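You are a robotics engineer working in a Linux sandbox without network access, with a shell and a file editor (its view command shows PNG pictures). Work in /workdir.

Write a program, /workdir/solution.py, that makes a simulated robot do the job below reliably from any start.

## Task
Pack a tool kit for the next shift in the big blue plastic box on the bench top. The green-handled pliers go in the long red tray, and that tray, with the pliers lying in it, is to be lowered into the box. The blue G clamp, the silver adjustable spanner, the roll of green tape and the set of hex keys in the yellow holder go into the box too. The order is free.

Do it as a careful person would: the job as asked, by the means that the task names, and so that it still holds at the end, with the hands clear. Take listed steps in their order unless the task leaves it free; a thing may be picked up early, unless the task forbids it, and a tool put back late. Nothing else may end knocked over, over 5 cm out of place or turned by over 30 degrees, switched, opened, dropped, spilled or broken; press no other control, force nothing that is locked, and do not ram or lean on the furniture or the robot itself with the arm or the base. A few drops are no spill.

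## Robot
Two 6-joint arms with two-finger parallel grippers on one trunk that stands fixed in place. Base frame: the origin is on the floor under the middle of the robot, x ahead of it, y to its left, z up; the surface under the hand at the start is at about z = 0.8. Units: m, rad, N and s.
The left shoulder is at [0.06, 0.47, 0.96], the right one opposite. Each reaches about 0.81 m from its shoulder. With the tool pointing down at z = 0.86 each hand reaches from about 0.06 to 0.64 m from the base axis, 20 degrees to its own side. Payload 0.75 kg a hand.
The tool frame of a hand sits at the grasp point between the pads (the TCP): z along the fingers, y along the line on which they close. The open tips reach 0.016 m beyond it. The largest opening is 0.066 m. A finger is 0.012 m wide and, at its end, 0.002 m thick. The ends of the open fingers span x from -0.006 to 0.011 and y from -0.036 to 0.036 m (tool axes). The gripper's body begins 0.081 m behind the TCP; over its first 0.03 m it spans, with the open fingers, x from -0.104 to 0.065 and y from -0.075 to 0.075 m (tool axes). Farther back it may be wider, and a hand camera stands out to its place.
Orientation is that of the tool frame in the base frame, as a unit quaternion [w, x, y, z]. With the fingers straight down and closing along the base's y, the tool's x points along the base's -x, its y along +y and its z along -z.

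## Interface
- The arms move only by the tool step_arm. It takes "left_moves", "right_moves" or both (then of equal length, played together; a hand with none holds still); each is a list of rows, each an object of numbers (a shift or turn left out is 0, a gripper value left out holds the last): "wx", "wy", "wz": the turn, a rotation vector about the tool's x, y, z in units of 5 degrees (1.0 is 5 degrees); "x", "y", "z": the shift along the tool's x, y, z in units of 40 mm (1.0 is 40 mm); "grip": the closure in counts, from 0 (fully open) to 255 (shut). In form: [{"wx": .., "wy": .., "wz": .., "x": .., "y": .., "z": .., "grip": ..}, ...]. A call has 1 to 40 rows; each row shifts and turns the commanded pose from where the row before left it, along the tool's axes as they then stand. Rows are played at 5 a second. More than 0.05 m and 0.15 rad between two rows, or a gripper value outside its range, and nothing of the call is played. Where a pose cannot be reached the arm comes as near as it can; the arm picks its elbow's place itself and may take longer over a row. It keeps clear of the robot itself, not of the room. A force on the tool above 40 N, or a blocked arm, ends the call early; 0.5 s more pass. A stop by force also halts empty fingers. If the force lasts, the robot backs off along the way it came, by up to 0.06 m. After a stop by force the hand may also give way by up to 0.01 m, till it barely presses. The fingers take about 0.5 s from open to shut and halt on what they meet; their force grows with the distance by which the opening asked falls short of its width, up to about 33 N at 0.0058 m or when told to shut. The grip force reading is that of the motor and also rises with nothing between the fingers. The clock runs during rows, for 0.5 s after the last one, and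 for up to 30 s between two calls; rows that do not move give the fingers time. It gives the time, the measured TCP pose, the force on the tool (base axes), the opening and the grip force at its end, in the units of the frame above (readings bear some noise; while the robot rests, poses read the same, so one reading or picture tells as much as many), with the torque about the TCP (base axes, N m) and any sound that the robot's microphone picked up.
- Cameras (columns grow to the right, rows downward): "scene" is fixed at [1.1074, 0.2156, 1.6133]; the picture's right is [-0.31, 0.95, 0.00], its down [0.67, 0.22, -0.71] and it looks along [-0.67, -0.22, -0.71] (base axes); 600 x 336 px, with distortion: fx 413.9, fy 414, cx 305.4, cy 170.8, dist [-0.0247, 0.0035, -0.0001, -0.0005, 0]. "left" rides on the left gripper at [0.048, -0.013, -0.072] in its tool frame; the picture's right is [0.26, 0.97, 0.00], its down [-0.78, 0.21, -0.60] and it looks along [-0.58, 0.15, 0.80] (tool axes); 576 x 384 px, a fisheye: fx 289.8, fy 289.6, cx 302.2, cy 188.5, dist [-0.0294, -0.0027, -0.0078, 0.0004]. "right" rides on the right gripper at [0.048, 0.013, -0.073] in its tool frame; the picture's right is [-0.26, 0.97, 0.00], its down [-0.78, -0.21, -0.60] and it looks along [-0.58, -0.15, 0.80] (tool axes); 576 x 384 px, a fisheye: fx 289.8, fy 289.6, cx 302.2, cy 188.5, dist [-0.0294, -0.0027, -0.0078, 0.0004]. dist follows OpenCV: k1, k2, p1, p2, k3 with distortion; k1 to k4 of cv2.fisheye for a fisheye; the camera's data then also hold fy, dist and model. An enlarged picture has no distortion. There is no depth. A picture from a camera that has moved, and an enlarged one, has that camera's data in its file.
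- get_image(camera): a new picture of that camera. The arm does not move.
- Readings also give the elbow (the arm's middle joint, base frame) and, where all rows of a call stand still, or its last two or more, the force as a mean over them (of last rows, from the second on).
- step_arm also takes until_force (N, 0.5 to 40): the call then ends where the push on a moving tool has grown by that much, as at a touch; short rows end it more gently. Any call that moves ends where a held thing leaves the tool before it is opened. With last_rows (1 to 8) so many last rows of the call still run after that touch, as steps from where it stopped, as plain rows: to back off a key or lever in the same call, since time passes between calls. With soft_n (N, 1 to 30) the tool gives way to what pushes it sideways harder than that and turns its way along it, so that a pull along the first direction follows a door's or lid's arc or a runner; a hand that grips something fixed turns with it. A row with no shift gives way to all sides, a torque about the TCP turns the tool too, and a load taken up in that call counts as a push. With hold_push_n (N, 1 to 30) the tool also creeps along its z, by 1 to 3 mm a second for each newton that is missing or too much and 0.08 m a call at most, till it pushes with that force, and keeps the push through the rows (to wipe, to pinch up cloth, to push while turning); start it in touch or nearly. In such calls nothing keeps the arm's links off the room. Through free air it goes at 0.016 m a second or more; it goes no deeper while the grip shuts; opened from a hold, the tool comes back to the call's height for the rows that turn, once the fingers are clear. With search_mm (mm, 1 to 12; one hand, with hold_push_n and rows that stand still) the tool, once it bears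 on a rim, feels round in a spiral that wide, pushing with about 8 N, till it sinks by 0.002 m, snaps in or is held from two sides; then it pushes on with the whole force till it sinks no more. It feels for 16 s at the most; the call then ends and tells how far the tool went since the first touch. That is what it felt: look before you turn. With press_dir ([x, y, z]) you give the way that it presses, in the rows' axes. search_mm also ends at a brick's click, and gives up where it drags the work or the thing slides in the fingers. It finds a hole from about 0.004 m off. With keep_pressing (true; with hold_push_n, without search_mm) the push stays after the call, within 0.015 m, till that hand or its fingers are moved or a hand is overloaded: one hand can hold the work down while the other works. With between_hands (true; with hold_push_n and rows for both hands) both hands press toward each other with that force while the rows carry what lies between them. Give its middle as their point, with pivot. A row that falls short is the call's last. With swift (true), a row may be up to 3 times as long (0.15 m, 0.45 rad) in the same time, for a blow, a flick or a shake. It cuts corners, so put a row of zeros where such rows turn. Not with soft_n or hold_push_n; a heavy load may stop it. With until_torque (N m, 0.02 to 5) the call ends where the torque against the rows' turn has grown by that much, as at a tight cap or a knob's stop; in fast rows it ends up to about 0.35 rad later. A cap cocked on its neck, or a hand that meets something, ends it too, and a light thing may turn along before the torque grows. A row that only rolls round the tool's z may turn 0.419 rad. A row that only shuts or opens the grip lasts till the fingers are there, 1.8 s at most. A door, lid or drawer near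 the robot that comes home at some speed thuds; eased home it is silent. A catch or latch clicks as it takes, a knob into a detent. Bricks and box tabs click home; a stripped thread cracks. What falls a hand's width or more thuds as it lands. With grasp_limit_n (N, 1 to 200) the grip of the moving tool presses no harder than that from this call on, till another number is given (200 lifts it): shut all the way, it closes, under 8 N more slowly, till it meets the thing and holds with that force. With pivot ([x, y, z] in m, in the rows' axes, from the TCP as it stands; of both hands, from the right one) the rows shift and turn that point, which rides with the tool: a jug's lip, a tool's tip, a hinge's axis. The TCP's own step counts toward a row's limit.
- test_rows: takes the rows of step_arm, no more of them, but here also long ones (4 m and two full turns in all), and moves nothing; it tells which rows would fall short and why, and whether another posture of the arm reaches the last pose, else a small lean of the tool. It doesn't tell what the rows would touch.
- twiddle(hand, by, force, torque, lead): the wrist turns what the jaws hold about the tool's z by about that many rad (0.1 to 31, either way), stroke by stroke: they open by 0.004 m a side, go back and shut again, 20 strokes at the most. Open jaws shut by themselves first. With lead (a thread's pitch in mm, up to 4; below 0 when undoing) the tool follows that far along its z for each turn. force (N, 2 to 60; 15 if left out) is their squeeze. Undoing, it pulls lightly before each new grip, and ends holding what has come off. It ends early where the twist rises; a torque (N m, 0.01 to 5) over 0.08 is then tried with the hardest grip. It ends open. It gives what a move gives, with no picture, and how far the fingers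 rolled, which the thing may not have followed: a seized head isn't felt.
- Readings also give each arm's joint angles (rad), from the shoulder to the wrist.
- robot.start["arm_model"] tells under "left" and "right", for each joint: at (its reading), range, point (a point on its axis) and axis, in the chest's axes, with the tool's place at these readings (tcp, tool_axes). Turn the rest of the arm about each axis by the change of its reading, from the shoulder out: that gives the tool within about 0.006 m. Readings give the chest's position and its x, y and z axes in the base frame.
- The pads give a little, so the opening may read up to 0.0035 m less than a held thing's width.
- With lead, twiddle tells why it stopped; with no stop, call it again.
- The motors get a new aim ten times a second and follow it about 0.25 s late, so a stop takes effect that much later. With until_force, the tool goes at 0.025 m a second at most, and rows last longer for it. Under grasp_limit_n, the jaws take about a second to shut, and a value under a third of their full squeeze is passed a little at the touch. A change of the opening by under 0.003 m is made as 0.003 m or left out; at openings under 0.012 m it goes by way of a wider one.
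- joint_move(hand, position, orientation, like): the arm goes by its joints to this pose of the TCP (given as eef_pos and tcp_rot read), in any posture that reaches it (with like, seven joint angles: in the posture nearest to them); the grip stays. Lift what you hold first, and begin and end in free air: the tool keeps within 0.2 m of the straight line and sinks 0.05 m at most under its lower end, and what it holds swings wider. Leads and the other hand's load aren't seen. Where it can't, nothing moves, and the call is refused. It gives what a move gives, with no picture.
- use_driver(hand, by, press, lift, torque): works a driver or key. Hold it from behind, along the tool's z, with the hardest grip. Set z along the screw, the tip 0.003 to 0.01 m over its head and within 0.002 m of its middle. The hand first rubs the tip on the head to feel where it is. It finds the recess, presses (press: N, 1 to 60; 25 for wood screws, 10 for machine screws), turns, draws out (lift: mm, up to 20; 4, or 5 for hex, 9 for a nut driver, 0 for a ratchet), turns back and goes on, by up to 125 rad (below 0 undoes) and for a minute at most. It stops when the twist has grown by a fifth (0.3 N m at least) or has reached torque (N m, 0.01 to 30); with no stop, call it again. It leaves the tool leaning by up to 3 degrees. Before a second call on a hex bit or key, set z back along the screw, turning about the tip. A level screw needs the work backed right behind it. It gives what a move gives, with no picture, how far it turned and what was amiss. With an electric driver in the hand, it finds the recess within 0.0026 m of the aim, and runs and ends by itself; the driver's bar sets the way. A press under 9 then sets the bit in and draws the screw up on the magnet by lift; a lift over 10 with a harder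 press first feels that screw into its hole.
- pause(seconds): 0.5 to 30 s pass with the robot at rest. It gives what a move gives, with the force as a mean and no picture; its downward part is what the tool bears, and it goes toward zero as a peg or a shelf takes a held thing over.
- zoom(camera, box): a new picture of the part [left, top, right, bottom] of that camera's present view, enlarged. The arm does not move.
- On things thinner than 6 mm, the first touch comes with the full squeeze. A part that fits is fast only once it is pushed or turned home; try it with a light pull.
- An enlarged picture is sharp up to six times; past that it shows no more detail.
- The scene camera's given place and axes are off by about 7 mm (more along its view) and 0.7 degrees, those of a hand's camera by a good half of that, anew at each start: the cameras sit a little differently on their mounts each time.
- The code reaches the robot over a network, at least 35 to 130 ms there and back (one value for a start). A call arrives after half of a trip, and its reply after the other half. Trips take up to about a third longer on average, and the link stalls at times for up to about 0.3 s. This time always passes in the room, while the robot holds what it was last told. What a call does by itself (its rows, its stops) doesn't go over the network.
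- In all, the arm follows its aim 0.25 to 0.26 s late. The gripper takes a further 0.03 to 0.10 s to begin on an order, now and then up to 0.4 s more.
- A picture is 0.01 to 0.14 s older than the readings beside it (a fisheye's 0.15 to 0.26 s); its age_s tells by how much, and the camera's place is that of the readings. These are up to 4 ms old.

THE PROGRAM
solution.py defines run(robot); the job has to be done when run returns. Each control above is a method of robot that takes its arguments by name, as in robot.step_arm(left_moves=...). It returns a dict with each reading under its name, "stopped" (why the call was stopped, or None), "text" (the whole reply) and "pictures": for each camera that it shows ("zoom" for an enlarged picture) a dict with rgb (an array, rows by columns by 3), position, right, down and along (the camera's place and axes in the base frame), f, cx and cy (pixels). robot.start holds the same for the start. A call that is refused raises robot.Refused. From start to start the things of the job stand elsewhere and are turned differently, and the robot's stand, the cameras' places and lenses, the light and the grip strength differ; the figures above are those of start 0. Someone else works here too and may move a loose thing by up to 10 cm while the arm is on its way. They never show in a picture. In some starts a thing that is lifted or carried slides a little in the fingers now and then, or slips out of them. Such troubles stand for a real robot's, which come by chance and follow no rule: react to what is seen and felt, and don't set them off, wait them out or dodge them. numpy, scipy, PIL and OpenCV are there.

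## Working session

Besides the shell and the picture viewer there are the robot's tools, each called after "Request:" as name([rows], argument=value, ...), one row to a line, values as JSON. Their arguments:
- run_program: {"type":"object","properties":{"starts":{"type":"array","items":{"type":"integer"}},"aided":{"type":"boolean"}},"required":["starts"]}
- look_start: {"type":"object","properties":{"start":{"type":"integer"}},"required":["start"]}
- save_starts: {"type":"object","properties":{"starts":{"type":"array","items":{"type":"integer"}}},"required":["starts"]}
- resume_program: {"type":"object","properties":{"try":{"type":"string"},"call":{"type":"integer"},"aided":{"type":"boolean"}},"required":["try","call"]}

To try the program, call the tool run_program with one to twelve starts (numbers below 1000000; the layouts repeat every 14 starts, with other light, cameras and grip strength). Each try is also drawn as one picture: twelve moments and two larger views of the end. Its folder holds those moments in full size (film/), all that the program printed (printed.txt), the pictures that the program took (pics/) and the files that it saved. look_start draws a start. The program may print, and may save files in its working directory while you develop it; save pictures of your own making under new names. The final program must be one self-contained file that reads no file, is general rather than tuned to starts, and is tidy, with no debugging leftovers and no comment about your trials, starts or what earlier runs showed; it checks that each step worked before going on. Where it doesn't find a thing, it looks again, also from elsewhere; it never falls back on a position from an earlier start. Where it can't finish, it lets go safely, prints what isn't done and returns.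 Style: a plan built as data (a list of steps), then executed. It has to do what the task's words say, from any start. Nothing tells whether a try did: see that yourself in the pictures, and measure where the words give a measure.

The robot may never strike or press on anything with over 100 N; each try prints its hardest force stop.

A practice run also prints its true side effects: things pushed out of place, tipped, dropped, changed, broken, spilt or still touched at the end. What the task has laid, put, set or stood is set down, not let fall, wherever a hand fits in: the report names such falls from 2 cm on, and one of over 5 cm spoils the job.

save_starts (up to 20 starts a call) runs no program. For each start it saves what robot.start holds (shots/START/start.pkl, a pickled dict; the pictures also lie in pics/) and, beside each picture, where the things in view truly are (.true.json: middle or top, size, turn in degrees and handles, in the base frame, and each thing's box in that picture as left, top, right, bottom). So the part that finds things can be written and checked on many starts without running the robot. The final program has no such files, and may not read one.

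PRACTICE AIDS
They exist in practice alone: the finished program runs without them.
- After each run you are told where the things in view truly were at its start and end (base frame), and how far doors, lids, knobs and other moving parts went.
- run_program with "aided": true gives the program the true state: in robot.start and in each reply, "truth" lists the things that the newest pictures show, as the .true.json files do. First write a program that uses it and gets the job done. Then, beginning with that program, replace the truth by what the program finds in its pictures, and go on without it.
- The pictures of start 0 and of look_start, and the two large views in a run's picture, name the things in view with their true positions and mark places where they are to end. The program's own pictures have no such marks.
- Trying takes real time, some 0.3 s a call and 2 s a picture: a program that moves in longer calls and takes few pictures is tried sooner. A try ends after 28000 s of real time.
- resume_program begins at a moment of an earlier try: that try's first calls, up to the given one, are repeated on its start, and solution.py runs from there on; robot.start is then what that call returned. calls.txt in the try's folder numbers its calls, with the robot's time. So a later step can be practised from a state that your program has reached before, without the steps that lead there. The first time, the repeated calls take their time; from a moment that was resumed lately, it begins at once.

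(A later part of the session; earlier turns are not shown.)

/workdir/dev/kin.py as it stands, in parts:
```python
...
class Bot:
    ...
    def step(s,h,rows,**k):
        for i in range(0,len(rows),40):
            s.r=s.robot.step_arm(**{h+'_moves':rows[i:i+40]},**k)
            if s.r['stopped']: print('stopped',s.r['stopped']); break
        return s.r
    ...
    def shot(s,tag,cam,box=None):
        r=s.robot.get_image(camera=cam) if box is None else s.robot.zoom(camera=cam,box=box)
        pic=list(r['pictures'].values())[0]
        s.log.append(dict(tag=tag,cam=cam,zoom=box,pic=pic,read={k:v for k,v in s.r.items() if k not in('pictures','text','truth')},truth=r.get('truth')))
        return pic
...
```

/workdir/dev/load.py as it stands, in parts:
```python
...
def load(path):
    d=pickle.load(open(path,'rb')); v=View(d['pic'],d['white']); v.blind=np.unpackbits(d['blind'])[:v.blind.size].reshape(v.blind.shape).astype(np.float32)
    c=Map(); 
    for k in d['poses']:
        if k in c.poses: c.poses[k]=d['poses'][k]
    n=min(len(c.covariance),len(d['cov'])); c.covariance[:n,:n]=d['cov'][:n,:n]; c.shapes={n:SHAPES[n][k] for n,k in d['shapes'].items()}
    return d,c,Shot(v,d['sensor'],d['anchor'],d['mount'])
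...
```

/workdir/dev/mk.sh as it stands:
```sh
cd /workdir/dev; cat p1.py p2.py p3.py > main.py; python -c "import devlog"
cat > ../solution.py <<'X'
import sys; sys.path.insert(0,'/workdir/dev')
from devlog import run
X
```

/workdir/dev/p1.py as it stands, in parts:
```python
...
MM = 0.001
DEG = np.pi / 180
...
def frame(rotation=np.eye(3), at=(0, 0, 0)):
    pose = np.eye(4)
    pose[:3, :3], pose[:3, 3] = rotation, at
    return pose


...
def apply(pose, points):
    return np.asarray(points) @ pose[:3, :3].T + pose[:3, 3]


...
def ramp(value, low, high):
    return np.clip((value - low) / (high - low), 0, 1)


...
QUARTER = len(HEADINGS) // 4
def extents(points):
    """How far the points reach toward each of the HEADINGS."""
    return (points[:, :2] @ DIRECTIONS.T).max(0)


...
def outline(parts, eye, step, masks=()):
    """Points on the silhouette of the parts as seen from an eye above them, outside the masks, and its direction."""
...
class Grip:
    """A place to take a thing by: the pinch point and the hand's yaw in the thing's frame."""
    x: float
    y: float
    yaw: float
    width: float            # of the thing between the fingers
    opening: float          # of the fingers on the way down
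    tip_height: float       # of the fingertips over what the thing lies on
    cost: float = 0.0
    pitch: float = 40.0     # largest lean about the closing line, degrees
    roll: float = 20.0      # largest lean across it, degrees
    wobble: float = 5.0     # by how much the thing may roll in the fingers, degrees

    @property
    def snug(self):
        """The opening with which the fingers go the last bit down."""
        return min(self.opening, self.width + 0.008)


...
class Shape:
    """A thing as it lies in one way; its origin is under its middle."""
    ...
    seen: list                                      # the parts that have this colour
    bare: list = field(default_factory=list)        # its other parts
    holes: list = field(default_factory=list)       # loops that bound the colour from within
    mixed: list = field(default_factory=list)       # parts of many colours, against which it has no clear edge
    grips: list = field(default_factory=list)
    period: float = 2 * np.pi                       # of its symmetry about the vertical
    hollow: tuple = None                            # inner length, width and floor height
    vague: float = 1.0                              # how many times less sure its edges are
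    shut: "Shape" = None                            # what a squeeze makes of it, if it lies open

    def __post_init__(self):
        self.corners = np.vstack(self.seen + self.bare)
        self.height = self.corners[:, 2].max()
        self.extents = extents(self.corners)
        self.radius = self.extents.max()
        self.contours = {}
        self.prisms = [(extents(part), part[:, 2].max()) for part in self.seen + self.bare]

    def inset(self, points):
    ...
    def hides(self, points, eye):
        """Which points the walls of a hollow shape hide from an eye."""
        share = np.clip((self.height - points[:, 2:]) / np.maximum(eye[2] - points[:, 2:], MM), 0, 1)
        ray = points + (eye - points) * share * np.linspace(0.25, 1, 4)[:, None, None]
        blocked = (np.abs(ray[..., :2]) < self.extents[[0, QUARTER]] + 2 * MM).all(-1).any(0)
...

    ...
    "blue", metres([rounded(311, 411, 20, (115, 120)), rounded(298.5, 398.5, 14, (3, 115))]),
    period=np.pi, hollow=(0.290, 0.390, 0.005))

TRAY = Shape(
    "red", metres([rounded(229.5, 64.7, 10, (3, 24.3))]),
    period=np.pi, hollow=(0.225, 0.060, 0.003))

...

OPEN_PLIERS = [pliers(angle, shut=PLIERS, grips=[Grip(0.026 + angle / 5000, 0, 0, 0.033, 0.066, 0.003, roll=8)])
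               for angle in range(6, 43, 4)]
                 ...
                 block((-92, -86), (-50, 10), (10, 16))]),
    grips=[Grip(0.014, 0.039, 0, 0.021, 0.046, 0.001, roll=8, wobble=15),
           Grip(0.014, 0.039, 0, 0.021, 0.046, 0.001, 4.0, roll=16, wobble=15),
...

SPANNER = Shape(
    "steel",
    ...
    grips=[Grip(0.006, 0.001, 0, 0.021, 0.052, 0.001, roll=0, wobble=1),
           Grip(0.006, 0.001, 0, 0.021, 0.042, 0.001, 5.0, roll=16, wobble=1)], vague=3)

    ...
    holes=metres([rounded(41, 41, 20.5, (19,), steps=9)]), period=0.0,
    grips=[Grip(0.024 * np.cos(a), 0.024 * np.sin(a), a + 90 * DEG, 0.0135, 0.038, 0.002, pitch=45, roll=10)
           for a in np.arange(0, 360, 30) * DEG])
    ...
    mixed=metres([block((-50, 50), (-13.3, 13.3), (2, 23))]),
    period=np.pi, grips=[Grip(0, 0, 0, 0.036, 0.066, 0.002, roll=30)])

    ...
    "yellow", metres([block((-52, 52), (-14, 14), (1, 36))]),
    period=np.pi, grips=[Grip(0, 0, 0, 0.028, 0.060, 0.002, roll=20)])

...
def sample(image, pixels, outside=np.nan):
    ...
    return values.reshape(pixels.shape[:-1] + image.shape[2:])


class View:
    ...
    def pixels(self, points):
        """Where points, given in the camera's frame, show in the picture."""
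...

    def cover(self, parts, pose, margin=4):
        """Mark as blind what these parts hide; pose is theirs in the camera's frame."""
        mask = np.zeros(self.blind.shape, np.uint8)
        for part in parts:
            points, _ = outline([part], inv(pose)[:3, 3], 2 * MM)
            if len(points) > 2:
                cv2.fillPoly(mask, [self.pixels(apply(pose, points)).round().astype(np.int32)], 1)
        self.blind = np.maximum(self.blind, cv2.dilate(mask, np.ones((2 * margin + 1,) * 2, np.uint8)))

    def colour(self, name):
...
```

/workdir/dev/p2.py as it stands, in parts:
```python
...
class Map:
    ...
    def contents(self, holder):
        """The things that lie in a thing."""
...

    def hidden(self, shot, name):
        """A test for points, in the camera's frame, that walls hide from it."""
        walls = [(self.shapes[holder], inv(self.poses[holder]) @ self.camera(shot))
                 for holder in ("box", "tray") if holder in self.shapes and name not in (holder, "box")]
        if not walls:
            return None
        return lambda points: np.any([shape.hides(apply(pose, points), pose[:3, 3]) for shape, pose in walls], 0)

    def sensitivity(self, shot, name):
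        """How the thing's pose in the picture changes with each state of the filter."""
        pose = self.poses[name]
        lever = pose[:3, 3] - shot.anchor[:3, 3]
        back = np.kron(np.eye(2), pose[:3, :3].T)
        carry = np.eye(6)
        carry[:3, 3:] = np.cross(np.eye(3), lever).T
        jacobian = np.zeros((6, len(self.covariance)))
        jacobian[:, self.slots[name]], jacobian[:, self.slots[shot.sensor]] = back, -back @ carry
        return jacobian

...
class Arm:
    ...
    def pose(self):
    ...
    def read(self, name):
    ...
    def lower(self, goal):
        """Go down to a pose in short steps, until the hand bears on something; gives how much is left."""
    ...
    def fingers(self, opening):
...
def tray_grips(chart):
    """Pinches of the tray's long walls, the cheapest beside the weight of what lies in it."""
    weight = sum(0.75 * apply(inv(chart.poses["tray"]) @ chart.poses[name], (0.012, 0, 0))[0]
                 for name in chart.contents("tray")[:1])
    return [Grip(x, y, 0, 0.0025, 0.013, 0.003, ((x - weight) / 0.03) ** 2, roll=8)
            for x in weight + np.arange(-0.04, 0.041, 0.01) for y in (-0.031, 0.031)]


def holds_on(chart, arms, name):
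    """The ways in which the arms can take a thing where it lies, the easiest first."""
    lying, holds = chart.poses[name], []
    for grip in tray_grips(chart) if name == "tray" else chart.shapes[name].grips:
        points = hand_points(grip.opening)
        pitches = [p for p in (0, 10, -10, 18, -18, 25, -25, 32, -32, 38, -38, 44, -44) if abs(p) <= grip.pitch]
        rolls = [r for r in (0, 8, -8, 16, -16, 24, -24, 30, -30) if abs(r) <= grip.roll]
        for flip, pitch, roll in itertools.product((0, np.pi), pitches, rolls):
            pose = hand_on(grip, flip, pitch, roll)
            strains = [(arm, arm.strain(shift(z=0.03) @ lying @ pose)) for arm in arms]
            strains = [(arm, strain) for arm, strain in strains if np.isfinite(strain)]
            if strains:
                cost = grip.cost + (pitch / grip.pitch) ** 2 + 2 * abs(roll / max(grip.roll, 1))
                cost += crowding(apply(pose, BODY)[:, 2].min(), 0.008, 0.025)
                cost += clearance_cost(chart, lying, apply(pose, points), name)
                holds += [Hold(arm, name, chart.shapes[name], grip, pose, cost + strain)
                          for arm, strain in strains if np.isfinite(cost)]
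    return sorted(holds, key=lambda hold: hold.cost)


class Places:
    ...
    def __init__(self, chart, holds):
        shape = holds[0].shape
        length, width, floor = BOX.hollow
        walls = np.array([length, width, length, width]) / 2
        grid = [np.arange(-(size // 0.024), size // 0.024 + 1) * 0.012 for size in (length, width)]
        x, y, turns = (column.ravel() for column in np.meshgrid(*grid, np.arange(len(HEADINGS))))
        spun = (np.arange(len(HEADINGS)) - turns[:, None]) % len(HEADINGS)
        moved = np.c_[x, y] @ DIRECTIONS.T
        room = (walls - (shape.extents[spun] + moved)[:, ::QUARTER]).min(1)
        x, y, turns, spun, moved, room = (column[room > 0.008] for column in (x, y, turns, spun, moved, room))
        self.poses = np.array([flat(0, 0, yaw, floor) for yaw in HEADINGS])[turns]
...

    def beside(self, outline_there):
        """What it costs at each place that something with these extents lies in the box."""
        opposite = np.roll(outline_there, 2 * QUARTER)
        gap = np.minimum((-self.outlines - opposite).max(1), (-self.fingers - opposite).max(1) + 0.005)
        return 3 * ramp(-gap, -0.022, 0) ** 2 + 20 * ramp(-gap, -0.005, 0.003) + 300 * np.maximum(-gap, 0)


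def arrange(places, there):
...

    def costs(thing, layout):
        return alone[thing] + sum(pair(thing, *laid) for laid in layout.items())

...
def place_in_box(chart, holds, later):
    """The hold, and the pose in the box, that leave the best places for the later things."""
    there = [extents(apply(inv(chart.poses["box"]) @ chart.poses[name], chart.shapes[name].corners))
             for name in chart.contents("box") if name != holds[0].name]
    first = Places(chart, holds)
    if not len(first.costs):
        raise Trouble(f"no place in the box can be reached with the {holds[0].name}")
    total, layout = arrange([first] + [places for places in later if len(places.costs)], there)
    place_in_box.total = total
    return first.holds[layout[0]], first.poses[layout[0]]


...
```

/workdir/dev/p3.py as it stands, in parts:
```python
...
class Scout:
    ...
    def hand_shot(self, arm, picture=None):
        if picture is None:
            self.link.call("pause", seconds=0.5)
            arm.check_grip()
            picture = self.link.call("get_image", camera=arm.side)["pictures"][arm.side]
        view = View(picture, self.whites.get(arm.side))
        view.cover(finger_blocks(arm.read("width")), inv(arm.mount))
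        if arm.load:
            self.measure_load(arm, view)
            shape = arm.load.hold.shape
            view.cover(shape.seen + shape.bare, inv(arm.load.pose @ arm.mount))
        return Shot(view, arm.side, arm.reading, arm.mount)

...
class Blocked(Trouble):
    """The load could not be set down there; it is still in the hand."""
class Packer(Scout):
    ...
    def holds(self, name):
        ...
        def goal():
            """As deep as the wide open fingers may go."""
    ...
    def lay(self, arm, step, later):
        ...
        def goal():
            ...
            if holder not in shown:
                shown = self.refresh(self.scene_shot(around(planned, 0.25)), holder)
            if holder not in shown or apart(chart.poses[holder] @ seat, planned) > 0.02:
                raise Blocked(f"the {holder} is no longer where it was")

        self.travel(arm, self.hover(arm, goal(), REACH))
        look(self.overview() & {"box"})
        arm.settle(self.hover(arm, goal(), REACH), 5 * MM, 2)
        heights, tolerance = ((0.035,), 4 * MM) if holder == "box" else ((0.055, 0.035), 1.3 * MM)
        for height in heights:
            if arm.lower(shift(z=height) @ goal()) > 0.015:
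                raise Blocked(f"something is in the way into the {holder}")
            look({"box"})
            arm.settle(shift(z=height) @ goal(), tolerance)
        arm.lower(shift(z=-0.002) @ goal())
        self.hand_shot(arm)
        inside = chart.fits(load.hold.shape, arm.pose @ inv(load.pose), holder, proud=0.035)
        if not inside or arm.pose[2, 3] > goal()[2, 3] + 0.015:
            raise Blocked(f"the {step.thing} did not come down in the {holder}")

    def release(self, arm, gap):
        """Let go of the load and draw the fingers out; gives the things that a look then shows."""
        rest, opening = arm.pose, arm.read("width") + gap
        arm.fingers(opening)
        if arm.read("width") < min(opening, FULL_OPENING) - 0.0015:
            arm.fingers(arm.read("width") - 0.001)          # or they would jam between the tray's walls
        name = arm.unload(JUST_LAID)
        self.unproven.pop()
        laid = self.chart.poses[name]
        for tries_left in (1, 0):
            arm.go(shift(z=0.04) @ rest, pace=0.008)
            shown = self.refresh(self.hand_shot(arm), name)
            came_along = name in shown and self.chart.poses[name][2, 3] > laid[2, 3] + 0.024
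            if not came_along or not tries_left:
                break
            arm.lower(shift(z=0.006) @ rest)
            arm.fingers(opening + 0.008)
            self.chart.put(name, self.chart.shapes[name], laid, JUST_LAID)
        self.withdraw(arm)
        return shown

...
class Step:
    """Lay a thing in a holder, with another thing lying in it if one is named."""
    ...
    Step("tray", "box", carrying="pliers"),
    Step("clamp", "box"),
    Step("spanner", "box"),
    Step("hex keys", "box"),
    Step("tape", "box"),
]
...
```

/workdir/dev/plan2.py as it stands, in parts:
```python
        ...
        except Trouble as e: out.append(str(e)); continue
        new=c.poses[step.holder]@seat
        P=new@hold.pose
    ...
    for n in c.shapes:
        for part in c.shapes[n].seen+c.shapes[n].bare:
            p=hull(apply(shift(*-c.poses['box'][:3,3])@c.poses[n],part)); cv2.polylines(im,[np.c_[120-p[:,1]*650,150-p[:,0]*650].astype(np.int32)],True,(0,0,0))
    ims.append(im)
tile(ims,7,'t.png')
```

View /workdir/dev/t.png

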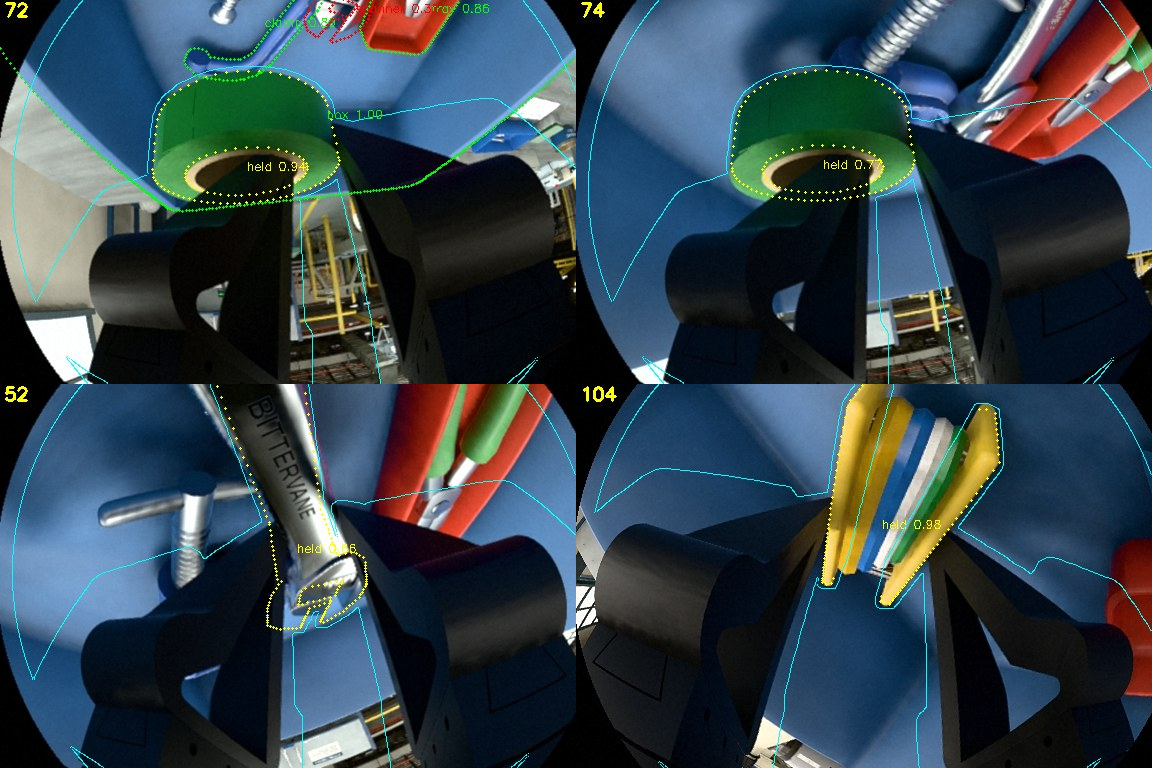

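```bash
cd /workdir/dev && cp p1.py p1.bak; cp p2.py p2.bak; cp p3.py p3.bak; python - <<'E'
def sub(s,a,b):
    assert s.count(a)==1,(s.count(a),a)
    return s.replace(a,b)
s=open('p1.py').read()
s=sub(s,'''    roll: float = 20.0      # largest lean across it, degrees
    wobble: float = 5.0     # by how much the thing may roll in the fingers, degrees
''','''    roll: float = 8.0       # largest lean across it, degrees
    wobble: float = 5.0     # by how much the thing may roll in the fingers, degrees
''')
s=sub(s,"return min(self.opening, self.width + 0.008)","return min(self.opening, self.width + 0.008 + self.roll / 3000)")
s=sub(s,'''    shut: "Shape" = None                            # what a squeeze makes of it, if it lies open
''','''    shut: "Shape" = None                            # what a squeeze makes of it, if it lies open
    cover_cost: float = 8.0                         # of laying another thing partly on it
''')
s=sub(s,"period=np.pi, hollow=(0.225, 0.060, 0.003))","period=np.pi, hollow=(0.225, 0.060, 0.003), cover_cost=30.0)")
s=sub(s,"0.033, 0.066, 0.003, roll=8)])","0.033, 0.066, 0.003)])")
s=sub(s,s[s.index("    grips=[Grip(0.014, 0.039"):s.index("SPANNER = Shape(")],'''    grips=[Grip(0.014, 0.039, 0, 0.021, 0.046, 0.001, roll=16, wobble=15),
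           Grip(-0.036, 0.006, 90 * DEG, 0.021, 0.050, 0.001, 2.0)])

''')
s=sub(s,"Grip(0.006, 0.001, 0, 0.021, 0.042, 0.001, 5.0, roll=16, wobble=1)], vague=3)","Grip(0.006, 0.001, 0, 0.021, 0.042, 0.001, 20.0, wobble=1)],\n    vague=3, cover_cost=4.0)")
s=sub(s,"pitch=45, roll=10)","pitch=44)")
s=sub(s,"period=np.pi, grips=[Grip(0, 0, 0, 0.036, 0.066, 0.002, roll=30)])","period=np.pi,\n    grips=[Grip(x, 0, 0, 0.036, 0.066, 0.002, abs(x) / 0.03, pitch=44, roll=24) for x in (0, 0.025, -0.025)])")
s=sub(s,"0.028, 0.060, 0.002, roll=20)","0.028, 0.060, 0.002, roll=24)")
s=sub(s,'''    def cover(self, parts, pose, margin=4):
        """Mark as blind what these parts hide; pose is theirs in the camera's frame."""
        mask = np.zeros(self.blind.shape, np.uint8)
        for part in parts:
            points, _ = outline([part], inv(pose)[:3, 3], 2 * MM)
            if len(points) > 2:
                cv2.fillPoly(mask, [self.pixels(apply(pose, points)).round().astype(np.int32)], 1)
        self.blind = np.maximum(self.blind, cv2.dilate(mask, np.ones((2 * margin + 1,) * 2, np.uint8)))
''','''    def silhouette(self, parts, pose):
        """A mask of what these parts hide; pose is theirs in the camera's frame."""
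        mask = np.zeros(self.blind.shape, np.uint8)
        for part in parts:
            points, _ = outline([part], inv(pose)[:3, 3], 2 * MM)
            if len(points) > 2:
                cv2.fillPoly(mask, [self.pixels(apply(pose, points)).round().astype(np.int32)], 1)
        return mask

    def cover(self, parts, pose):
        """Mark as blind what these parts hide, with a margin."""
        self.blind = np.maximum(self.blind, cv2.dilate(self.silhouette(parts, pose), np.ones((9, 9), np.uint8)))
''')
s=sub(s,"        self.corners = np.vstack(self.seen + self.bare)\n","        self.parts = self.seen + self.bare + self.mixed\n        self.corners = np.vstack(self.parts)\n")
s=sub(s,"for part in self.seen + self.bare]","for part in self.parts]")
open('p1.py','w').write(s)

s=open('p2.py').read()
s=sub(s,s[s.index("    def hidden(self, shot, name):"):s.index("    def sensitivity(")],'''    def hidden(self, shot, name):
        """A test for points, in the camera's frame, that walls or other things in the box hide from it."""
        camera, view = self.camera(shot), shot.view
        walls = [(self.shapes[holder], inv(self.poses[holder]) @ camera)
                 for holder in ("box", "tray") if holder in self.shapes and name not in (holder, "box")]
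        if not walls:
            return None
        mask = np.zeros_like(view.blind)
        for other in set(self.contents("box")) - {name, "tray"}:
            mask += view.silhouette(self.shapes[other].parts, inv(camera) @ self.poses[other])
        return lambda points: np.any([sample(mask, view.pixels(points), 0) > 0.5] + [
            shape.hides(apply(pose, points), pose[:3, 3]) for shape, pose in walls], 0)

''')
s=sub(s,"0.003, ((x - weight) / 0.03) ** 2, roll=8)","0.003, ((x - weight) / 0.03) ** 2)")
s=sub(s,"for r in (0, 8, -8, 16, -16, 24, -24, 30, -30)","for r in (0, 8, -8, 16, -16, 24, -24)")
s=sub(s,"+ 2 * abs(roll / max(grip.roll, 1))","+ (roll / 8) ** 2")
s=sub(s,'''        shape = holds[0].shape
        length, width, floor''','''        self.shape = shape = holds[0].shape
        length, width, floor''')
s=sub(s,s[s.index("    def beside(self"):s.index("    def costs(thing, layout):")],'''

def overlap_cost(lower, under, outlines, fingers):
    """The cost of laying a thing, with its outline and the fingers', beside or on a shape with the extents under."""
    opposite = np.roll(under, 2 * QUARTER, -1)
    gap = np.minimum((-outlines - opposite).max(-1), (-fingers - opposite).max(-1) + 0.005)
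    return 2 * ramp(-gap, -0.022, 0) ** 2 + lower.cover_cost * (ramp(-gap, -0.005, 0.003) + 20 * np.maximum(-gap, 0))


def arrange(places, there):
    """A place for each thing in turn, such that they cost least together; by taking some out and laying them anew."""
    alone = [options.costs + sum(overlap_cost(*lower, options.outlines, options.fingers) for lower in there)
             for options in places]

    @functools.lru_cache(200)
    def pair(thing, other, place):
        free, fixed = places[thing], places[other]
        if other < thing:
            return overlap_cost(fixed.shape, fixed.outlines[place], free.outlines, free.fingers)
        return overlap_cost(free.shape, free.outlines, fixed.outlines[place], fixed.fingers[place])

'''[1:])
s=sub(s,'''    there = [extents(apply(inv(chart.poses["box"]) @ chart.poses[name], chart.shapes[name].corners))
             for name in chart.contents("box") if name != holds[0].name]
''','''    there = [(shape, extents(apply(inv(chart.poses["box"]) @ chart.poses[name], shape.corners)))
             for name, shape in chart.shapes.items() if name in chart.contents("box") and name != holds[0].name]
''')
open('p2.py','w').write(s)

s=open('p3.py').read()
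s=sub(s,'''            shape = arm.load.hold.shape
            view.cover(shape.seen + shape.bare, inv''','''            view.cover(arm.load.hold.shape.parts, inv''')
s=sub(s,'''    Step("clamp", "box"),
    Step("spanner", "box"),
''','''    Step("spanner", "box"),
    Step("clamp", "box"),
''')
s=sub(s,'''        heights, tolerance = ((0.035,), 4 * MM) if holder == "box" else ((0.055, 0.035), 1.3 * MM)
''','''        heights, tolerance, pile = ((0.05,), 4 * MM, 0.025) if holder == "box" else ((0.055, 0.035), 1.3 * MM, 0)
''')
s=sub(s,"goal()[2, 3] + 0.015:\n            raise Blocked(f\"the {step.thing} did not come","goal()[2, 3] + pile + 0.015:\n            raise Blocked(f\"the {step.thing} did not come")
s=sub(s,'''        rest, opening = arm.pose, arm.read("width") + gap
''','''        rest, opening = arm.pose, arm.read("width") + gap
        height = (rest @ inv(arm.load.pose))[2, 3]
''')
s=sub(s,"[2, 3] > laid[2, 3] + 0.024","[2, 3] > max(height, laid[2, 3]) + 0.024")
open('p3.py','w').write(s)
E
sed -n '/def keep\|keep = np.isfinite/,/def place_in_box/p' p2.py; sh mk.sh; sed -i "s/c.shapes\[n\].seen+c.shapes\[n\].bare/c.shapes[n].parts/; s/tile(ims,7,'t.png')/tile(ims,7,f't{sys.argv[1]}.png')/" plan2.py; (python plan2.py 0 1 2 3 4 5 6 > pl_a.txt & python plan2.py 7 8 9 10 11 12 13 > pl_b.txt; wait); cat pl_a.txt pl_b.txt | sed 's/ b[0-9]*//g; s/ L[0-9]*\//L/g; s/ASIDE[^|]*|//; s/plie[^|]*|//' | cut -c1-260; python -c "
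import cv2,numpy as np
cv2.imwrite('t.png',np.vstack([cv2.imread('t0.png'),cv2.imread('t7.png')]))"
```

```text
        keep = np.isfinite(self.costs)
        for column in ("poses", "outlines", "fingers", "costs", "holds"):
            setattr(self, column, getattr(self, column)[keep])


def overlap_cost(lower, under, outlines, fingers):
    """The cost of laying a thing, with its outline and the fingers', beside or on a shape with the extents under."""
    opposite = np.roll(under, 2 * QUARTER, -1)
    gap = np.minimum((-outlines - opposite).max(-1), (-fingers - opposite).max(-1) + 0.005)
    return 2 * ramp(-gap, -0.022, 0) ** 2 + lower.cover_cost * (ramp(-gap, -0.005, 0.003) + 20 * np.maximum(-gap, 0))


def arrange(places, there):
    """A place for each thing in turn, such that they cost least together; by taking some out and laying them anew."""
    alone = [options.costs + sum(overlap_cost(*lower, options.outlines, options.fingers) for lower in there)
             for options in places]

    @functools.lru_cache(200)
    def pair(thing, other, place):
        free, fixed = places[thing], places[other]
        if other < thing:
            return overlap_cost(fixed.shape, fixed.outlines[place], free.outlines, free.fingers)
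        return overlap_cost(free.shape, free.outlines, fixed.outlines[place], fixed.fingers[place])

    def costs(thing, layout):
        return alone[thing] + sum(pair(thing, *laid) for laid in layout.items())

    random, found = np.random.default_rng(0), []
    total, layout = np.inf, {}
    for heat in np.tile(np.geomspace(2, 0.05, 60), 3 * len(places) - 2):
        trial = {thing: place for thing, place in layout.items() if random.random() < 0.55}
        for thing in random.permutation([thing for thing in range(len(places)) if thing not in trial]).tolist():
            trial[thing] = np.argmin(costs(thing, trial) - heat * random.gumbel(size=len(alone[thing])))
        cost = sum(costs(thing, {other: trial[other] for other in range(thing)})[trial[thing]] for thing in trial)
        if cost < total + 20 * heat:
            total, layout = cost, trial
            found.append((total, layout))
    return min(found, key=lambda item: item[0])


def place_in_box(chart, holds, later):
0  tray: l g(9,-31) p-25 r-8 c4.5L557 T19 | span: r g(6,1) p-10 r0 c0.1L535 T36 | clam: r g(14,39) p-25 r0 c2.3L586 T36 | hex : l g(25,0) p-32 r8 c2.4L569 T28 | tape: r g(21,-12) p-32 r0 c0.5L532 T21 False 19s
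1   tray: l g(-38,31) p10 r-8 c5.6L553 T45 | span: r g(6,1) p-25 r0 c0.5L543 T65 | clam: r g(-36,6) p-38 r8 c4.9L567 T63 | hex : l g(25,0) p-25 r-16 c9.3L521 T53 | tape: r g(-21,-12) p-44 r0 c4.8L573 T45 False 11s
2  tray: l g(28,31) p32 r-8 c5.4L569 T31 | span: r g(6,1) p-25 r0 c0.5L552 T50 | clam: r g(14,39) p-10 r8 c2.1L560 T60 | hex : l g(0,0) p-25 r8 c2.5L562 T47 | tape: r g(0,24) p-32 r0 c0.5L570 T44 False 15s
3  tray: l g(9,-31) p-18 r-8 c4.1L535 T24 | span: r g(6,1) p-18 r0 c0.2L556 T45 | clam: r g(-36,6) p-38 r0 c3.7L584 T40 | hex : l g(-25,0) p-32 r8 c2.4L563 T30 | tape: r g(-12,-21) p-32 r0 c1.7L547 T24 False 15s
4  tray: l g(-38,31) p10 r-8 c5.6L571 T66 | span: r g(6,1) p38 r0 c1.4L587 T100 | clam: r g(-36,6) p-32 r0 c3.2L572 T96 | hex : l g(25,0) p-44 r-8 c5.5L585 T105 | tape: r g(-21,12) p-38 r-0 c3.8L557 T71 False 10s
5  tray: l g(28,31) p-10 r-8 c4.8L555 T25 | span: r g(6,1) p-25 r0 c0.5L548 T40 | clam: r g(-36,6) p-32 r0 c3.5L579 T40 | hex : l g(25,0) p-32 r8 c3.1L543 T32 | tape: r g(12,-21) p-32 r0 c0.7L543 T25 False 16s
6   tray: l g(-8,31) p-18 r-8 c4.2L560 T34 | span: r g(6,1) p38 r0 c1.4L575 T82 | clam: r g(-36,6) p-25 r-0 c3.2L585 T65 | hex : l g(-25,0) p-32 r8 c2.5L551 T41 | tape: r g(-24,0) p-25 r-8 c1.3L553 T34 False 17s
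7  tray: l g(-8,31) p-18 r-8 c4.2L563 T26 | span: r g(6,1) p-32 r0 c0.8L538 T49 | clam: r g(14,39) p-18 r8 c1.2L557 T45 | hex : l g(0,0) p-32 r8 c1.6L554 T29 | tape: r g(-21,-12) p-32 r0 c0.6L552 T25 False 14s
8  tray: l g(-29,-31) p32 r-8 c5.3L561 T26 | span: r g(6,1) p-18 r0 c0.2L539 T47 | clam: r g(14,39) p32 r0 c3.5L581 T46 | hex : l g(0,0) p-32 r0 c0.5L528 T37 | tape: r g(-12,-21) p-44 r0 c2.8L536 T27 False 13s
9   tray: l g(19,-31) p-10 r-8 c4.0L532 T18 | span: r g(6,1) p-10 r0 c0.1L534 T27 | clam: r g(14,39) p10 r0 c0.1L564 T26 | hex : l g(0,0) p-25 r0 c0.3L556 T15 | tape: r g(0,24) p-25 r8 c5.3L534 T14 False 18s
10   tray: l g(8,-31) p-18 r-8 c4.2L529 T52 | span: r g(6,1) p-32 r0 c1.5L587 T101 | clam: r g(-36,6) p-32 r-8 c4.5L583 T77 | hex : l g(-25,0) p-32 r-16 c6.3L572 T61 | tape: r g(21,-12) p-32 r0 c3.3L551 T51 False 13s
11  tray: l g(28,-31) p-32 r-8 c6.3L553 T22 | span: r g(6,1) p-18 r0 c0.2L535 T31 | clam: r g(-36,6) p-25 r8 c4.0L556 T31 | hex : l g(25,0) p-38 r8 c3.3L569 T26 | tape: r g(0,24) p-32 r0 c1.3L447 T20 False 17s
12  tray: l g(-28,-31) p32 r-8 c5.4L572 T21 | span: r g(6,1) p-18 r0 c0.2L526 T33 | clam: r g(14,39) p38 r0 c2.2L556 T30 | hex : l g(0,0) p-32 r-8 c3.8L540 T24 | tape: r g(12,21) p-32 r0 c0.5L542 T19 False 21s
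13   tray: l g(-39,-31) p-18 r8 c4.7L541 T28 | span: r g(6,1) p-18 r0 c0.2L541 T43 | clam: r g(14,39) p-10 r0 c0.1L551 T41 | hex : l g(-25,0) p-38 r-8 c2.7L555 T26 | tape: r g(-0,-24) p-44 r0 c6.7L545 T22 False 13s
```

View /workdir/dev/t.png

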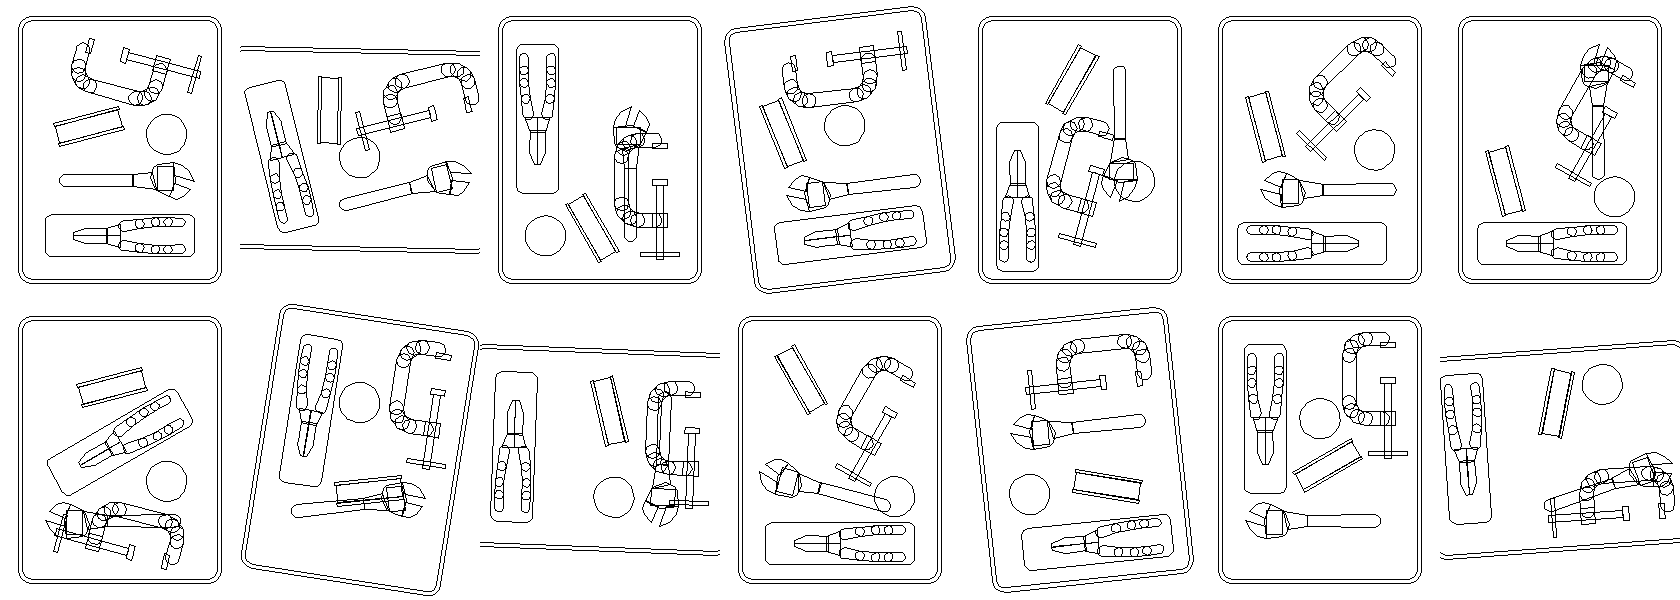

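```bash
cd /workdir/dev && sed -i 's/cover_cost: float = 8.0 /cover_cost: float = 14.0/; s/cover_cost=30.0/cover_cost=40.0/; s/cover_cost=4.0/cover_cost=10.0/; s/0.042, 0.001, 20.0, wobble/0.042, 0.001, 40.0, wobble/' p1.py && sed -i 's|+ (roll / 8) \*\* 2|+ abs(roll / 8) ** 3|' p2.py && sed -i "s/        new=c.poses\[step.holder\]@seat/        new=c.poses[step.holder]@flat(*seat[:2,3],yaw_of(seat),.003 if step.holder=='tray' else .005)/" plan2.py && sh mk.sh; (python plan2.py 0 1 2 3 4 5 6 > pl_a.txt & python plan2.py 7 8 9 10 11 12 13 > pl_b.txt; wait); cat pl_a.txt pl_b.txt | sed 's/ b[0-9]*//g; s/ L[0-9]*\//L/g; s/ASIDE[^|]*|//; s/plie[^|]*|//' | cut -c1-260; python -c "
import cv2,numpy as np
cv2.imwrite('t.png',np.vstack([cv2.imread('t0.png'),cv2.imread('t7.png')]))"
```

```text
0  tray: l g(19,-31) p-18 r-8 c2.7L555 T17 | span: r g(6,1) p0 r0 c0.0L546 T13 | clam: r g(14,39) p-25 r0 c2.3L568 T10 | hex : l g(0,0) p-32 r8 c1.5L567 T6 | tape: r g(-12,21) p-32 r0 c0.5L515 T1 True 14s
1   tray: l g(-19,31) p0 r0 c2.2L541 T55 | span: r g(6,1) p-18 r0 c0.2L554 T50 | clam: r g(-36,6) p-25 r-0 c2.7L582 T49 | hex : l g(25,0) p-25 r-16 c13.3L527 T23 | tape: r g(-21,-12) p-44 r0 c4.8L565 T8 True 7s
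2  tray: l g(18,31) p32 r-8 c3.0L568 T27 | span: r g(6,1) p38 r0 c1.4L555 T19 | clam: r g(14,39) p-10 r0 c2.6L553 T13 | hex : l g(25,0) p-38 r0 c3.0L567 T8 | tape: r g(-12,21) p-32 r0 c0.6L556 T2 True 13s
3  tray: l g(29,31) p-32 r0 c6.4L567 T21 | span: r g(6,1) p-18 r0 c0.2L538 T11 | clam: r g(14,39) p-18 r8 c1.2L562 T8 | hex : l g(0,0) p-32 r0 c0.7L545 T6 | tape: r g(-12,-21) p-32 r0 c1.7L498 T4 True 10s
4  tray: l g(-39,31) p10 r-8 c3.5L571 T87 | span: r g(6,1) p38 r0 c1.4L587 T76 | clam: r g(-36,6) p-38 r8 c5.1L569 T66 | hex : l g(25,0) p-44 r-8 c5.5L585 T26 | tape: r g(12,-21) p-38 r8 c3.7L562 T14 True 6s
5  tray: l g(19,31) p25 r-8 c2.8L555 T24 | span: r g(6,1) p38 r0 c1.4L569 T16 | clam: r g(-36,6) p10 r8 c3.8L559 T10 | hex : l g(0,0) p-32 r0 c0.6L559 T4 | tape: r g(12,21) p-32 r0 c0.5L558 T2 True 11s
6   tray: l g(-29,-31) p-32 r0 c5.1L556 T46 | span: r g(6,1) p-18 r0 c0.2L558 T44 | clam: r g(-36,6) p18 r0 c2.3L583 T41 | hex : l g(-25,0) p-44 r0 c3.7L568 T9 | tape: r g(21,-12) p-32 r0 c0.5L544 T2 True 12s
7  tray: l g(-19,31) p10 r-8 c2.9L550 T25 | span: r g(6,1) p-38 r0 c1.4L578 T19 | clam: r g(14,39) p-10 r0 c0.1L561 T12 | hex : l g(0,0) p-32 r0 c0.7L545 T5 | tape: r g(-21,-12) p-32 r0 c0.6L553 T2 True 12s
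8  tray: l g(-19,-31) p-25 r8 c3.6L551 T23 | span: r g(6,1) p-25 r0 c0.4L586 T20 | clam: r g(14,39) p0 r0 c0.0L555 T9 | hex : l g(0,0) p-32 r0 c0.5L541 T6 | tape: r g(-12,-21) p-38 r0 c2.7L540 T4 True 11s
9   tray: l g(19,31) p-18 r0 c2.1L427 T17 | span: r g(6,1) p-18 r0 c0.2L548 T11 | clam: r g(14,39) p0 r0 c0.0L545 T10 | hex : l g(0,0) p-18 r0 c0.2L500 T8 | tape: r g(0,24) p-25 r8 c5.3L551 T7 True 12s
10   tray: l g(19,-31) p-18 r-8 c2.7L523 T71 | span: r g(6,1) p-32 r0 c1.5L587 T66 | clam: r g(-36,6) p-32 r-8 c4.5L583 T59 | hex : l g(-25,0) p-32 r-16 c10.3L564 T39 | tape: r g(21,-12) p-32 r0 c3.3L551 T25 True 7s
11  tray: l g(19,-31) p-32 r-8 c3.9L551 T19 | span: r g(6,1) p-10 r0 c0.1L532 T13 | clam: r g(-36,6) p32 r-8 c3.7L551 T13 | hex : l g(25,0) p-38 r8 c3.3L560 T8 | tape: r g(0,24) p-32 r0 c1.3L447 T2 True 10s
12  tray: l g(-18,-31) p32 r0 c2.9L554 T18 | span: r g(6,1) p0 r0 c0.0L548 T13 | clam: r g(14,39) p-32 r0 c1.5L553 T12 | hex : l g(0,0) p-18 r-8 c3.2L557 T8 | tape: r g(21,12) p-32 r-0 c0.5L563 T3 True 14s
13   tray: l g(-19,-31) p-18 r0 c2.0L542 T28 | span: r g(6,1) p-10 r0 c0.1L551 T26 | clam: r g(-36,6) p-32 r0 c3.3L558 T22 | hex : l g(-25,0) p-32 r-8 c2.5L540 T13 | tape: r g(-0,-24) p-44 r0 c6.7L531 T9 True 8s
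```

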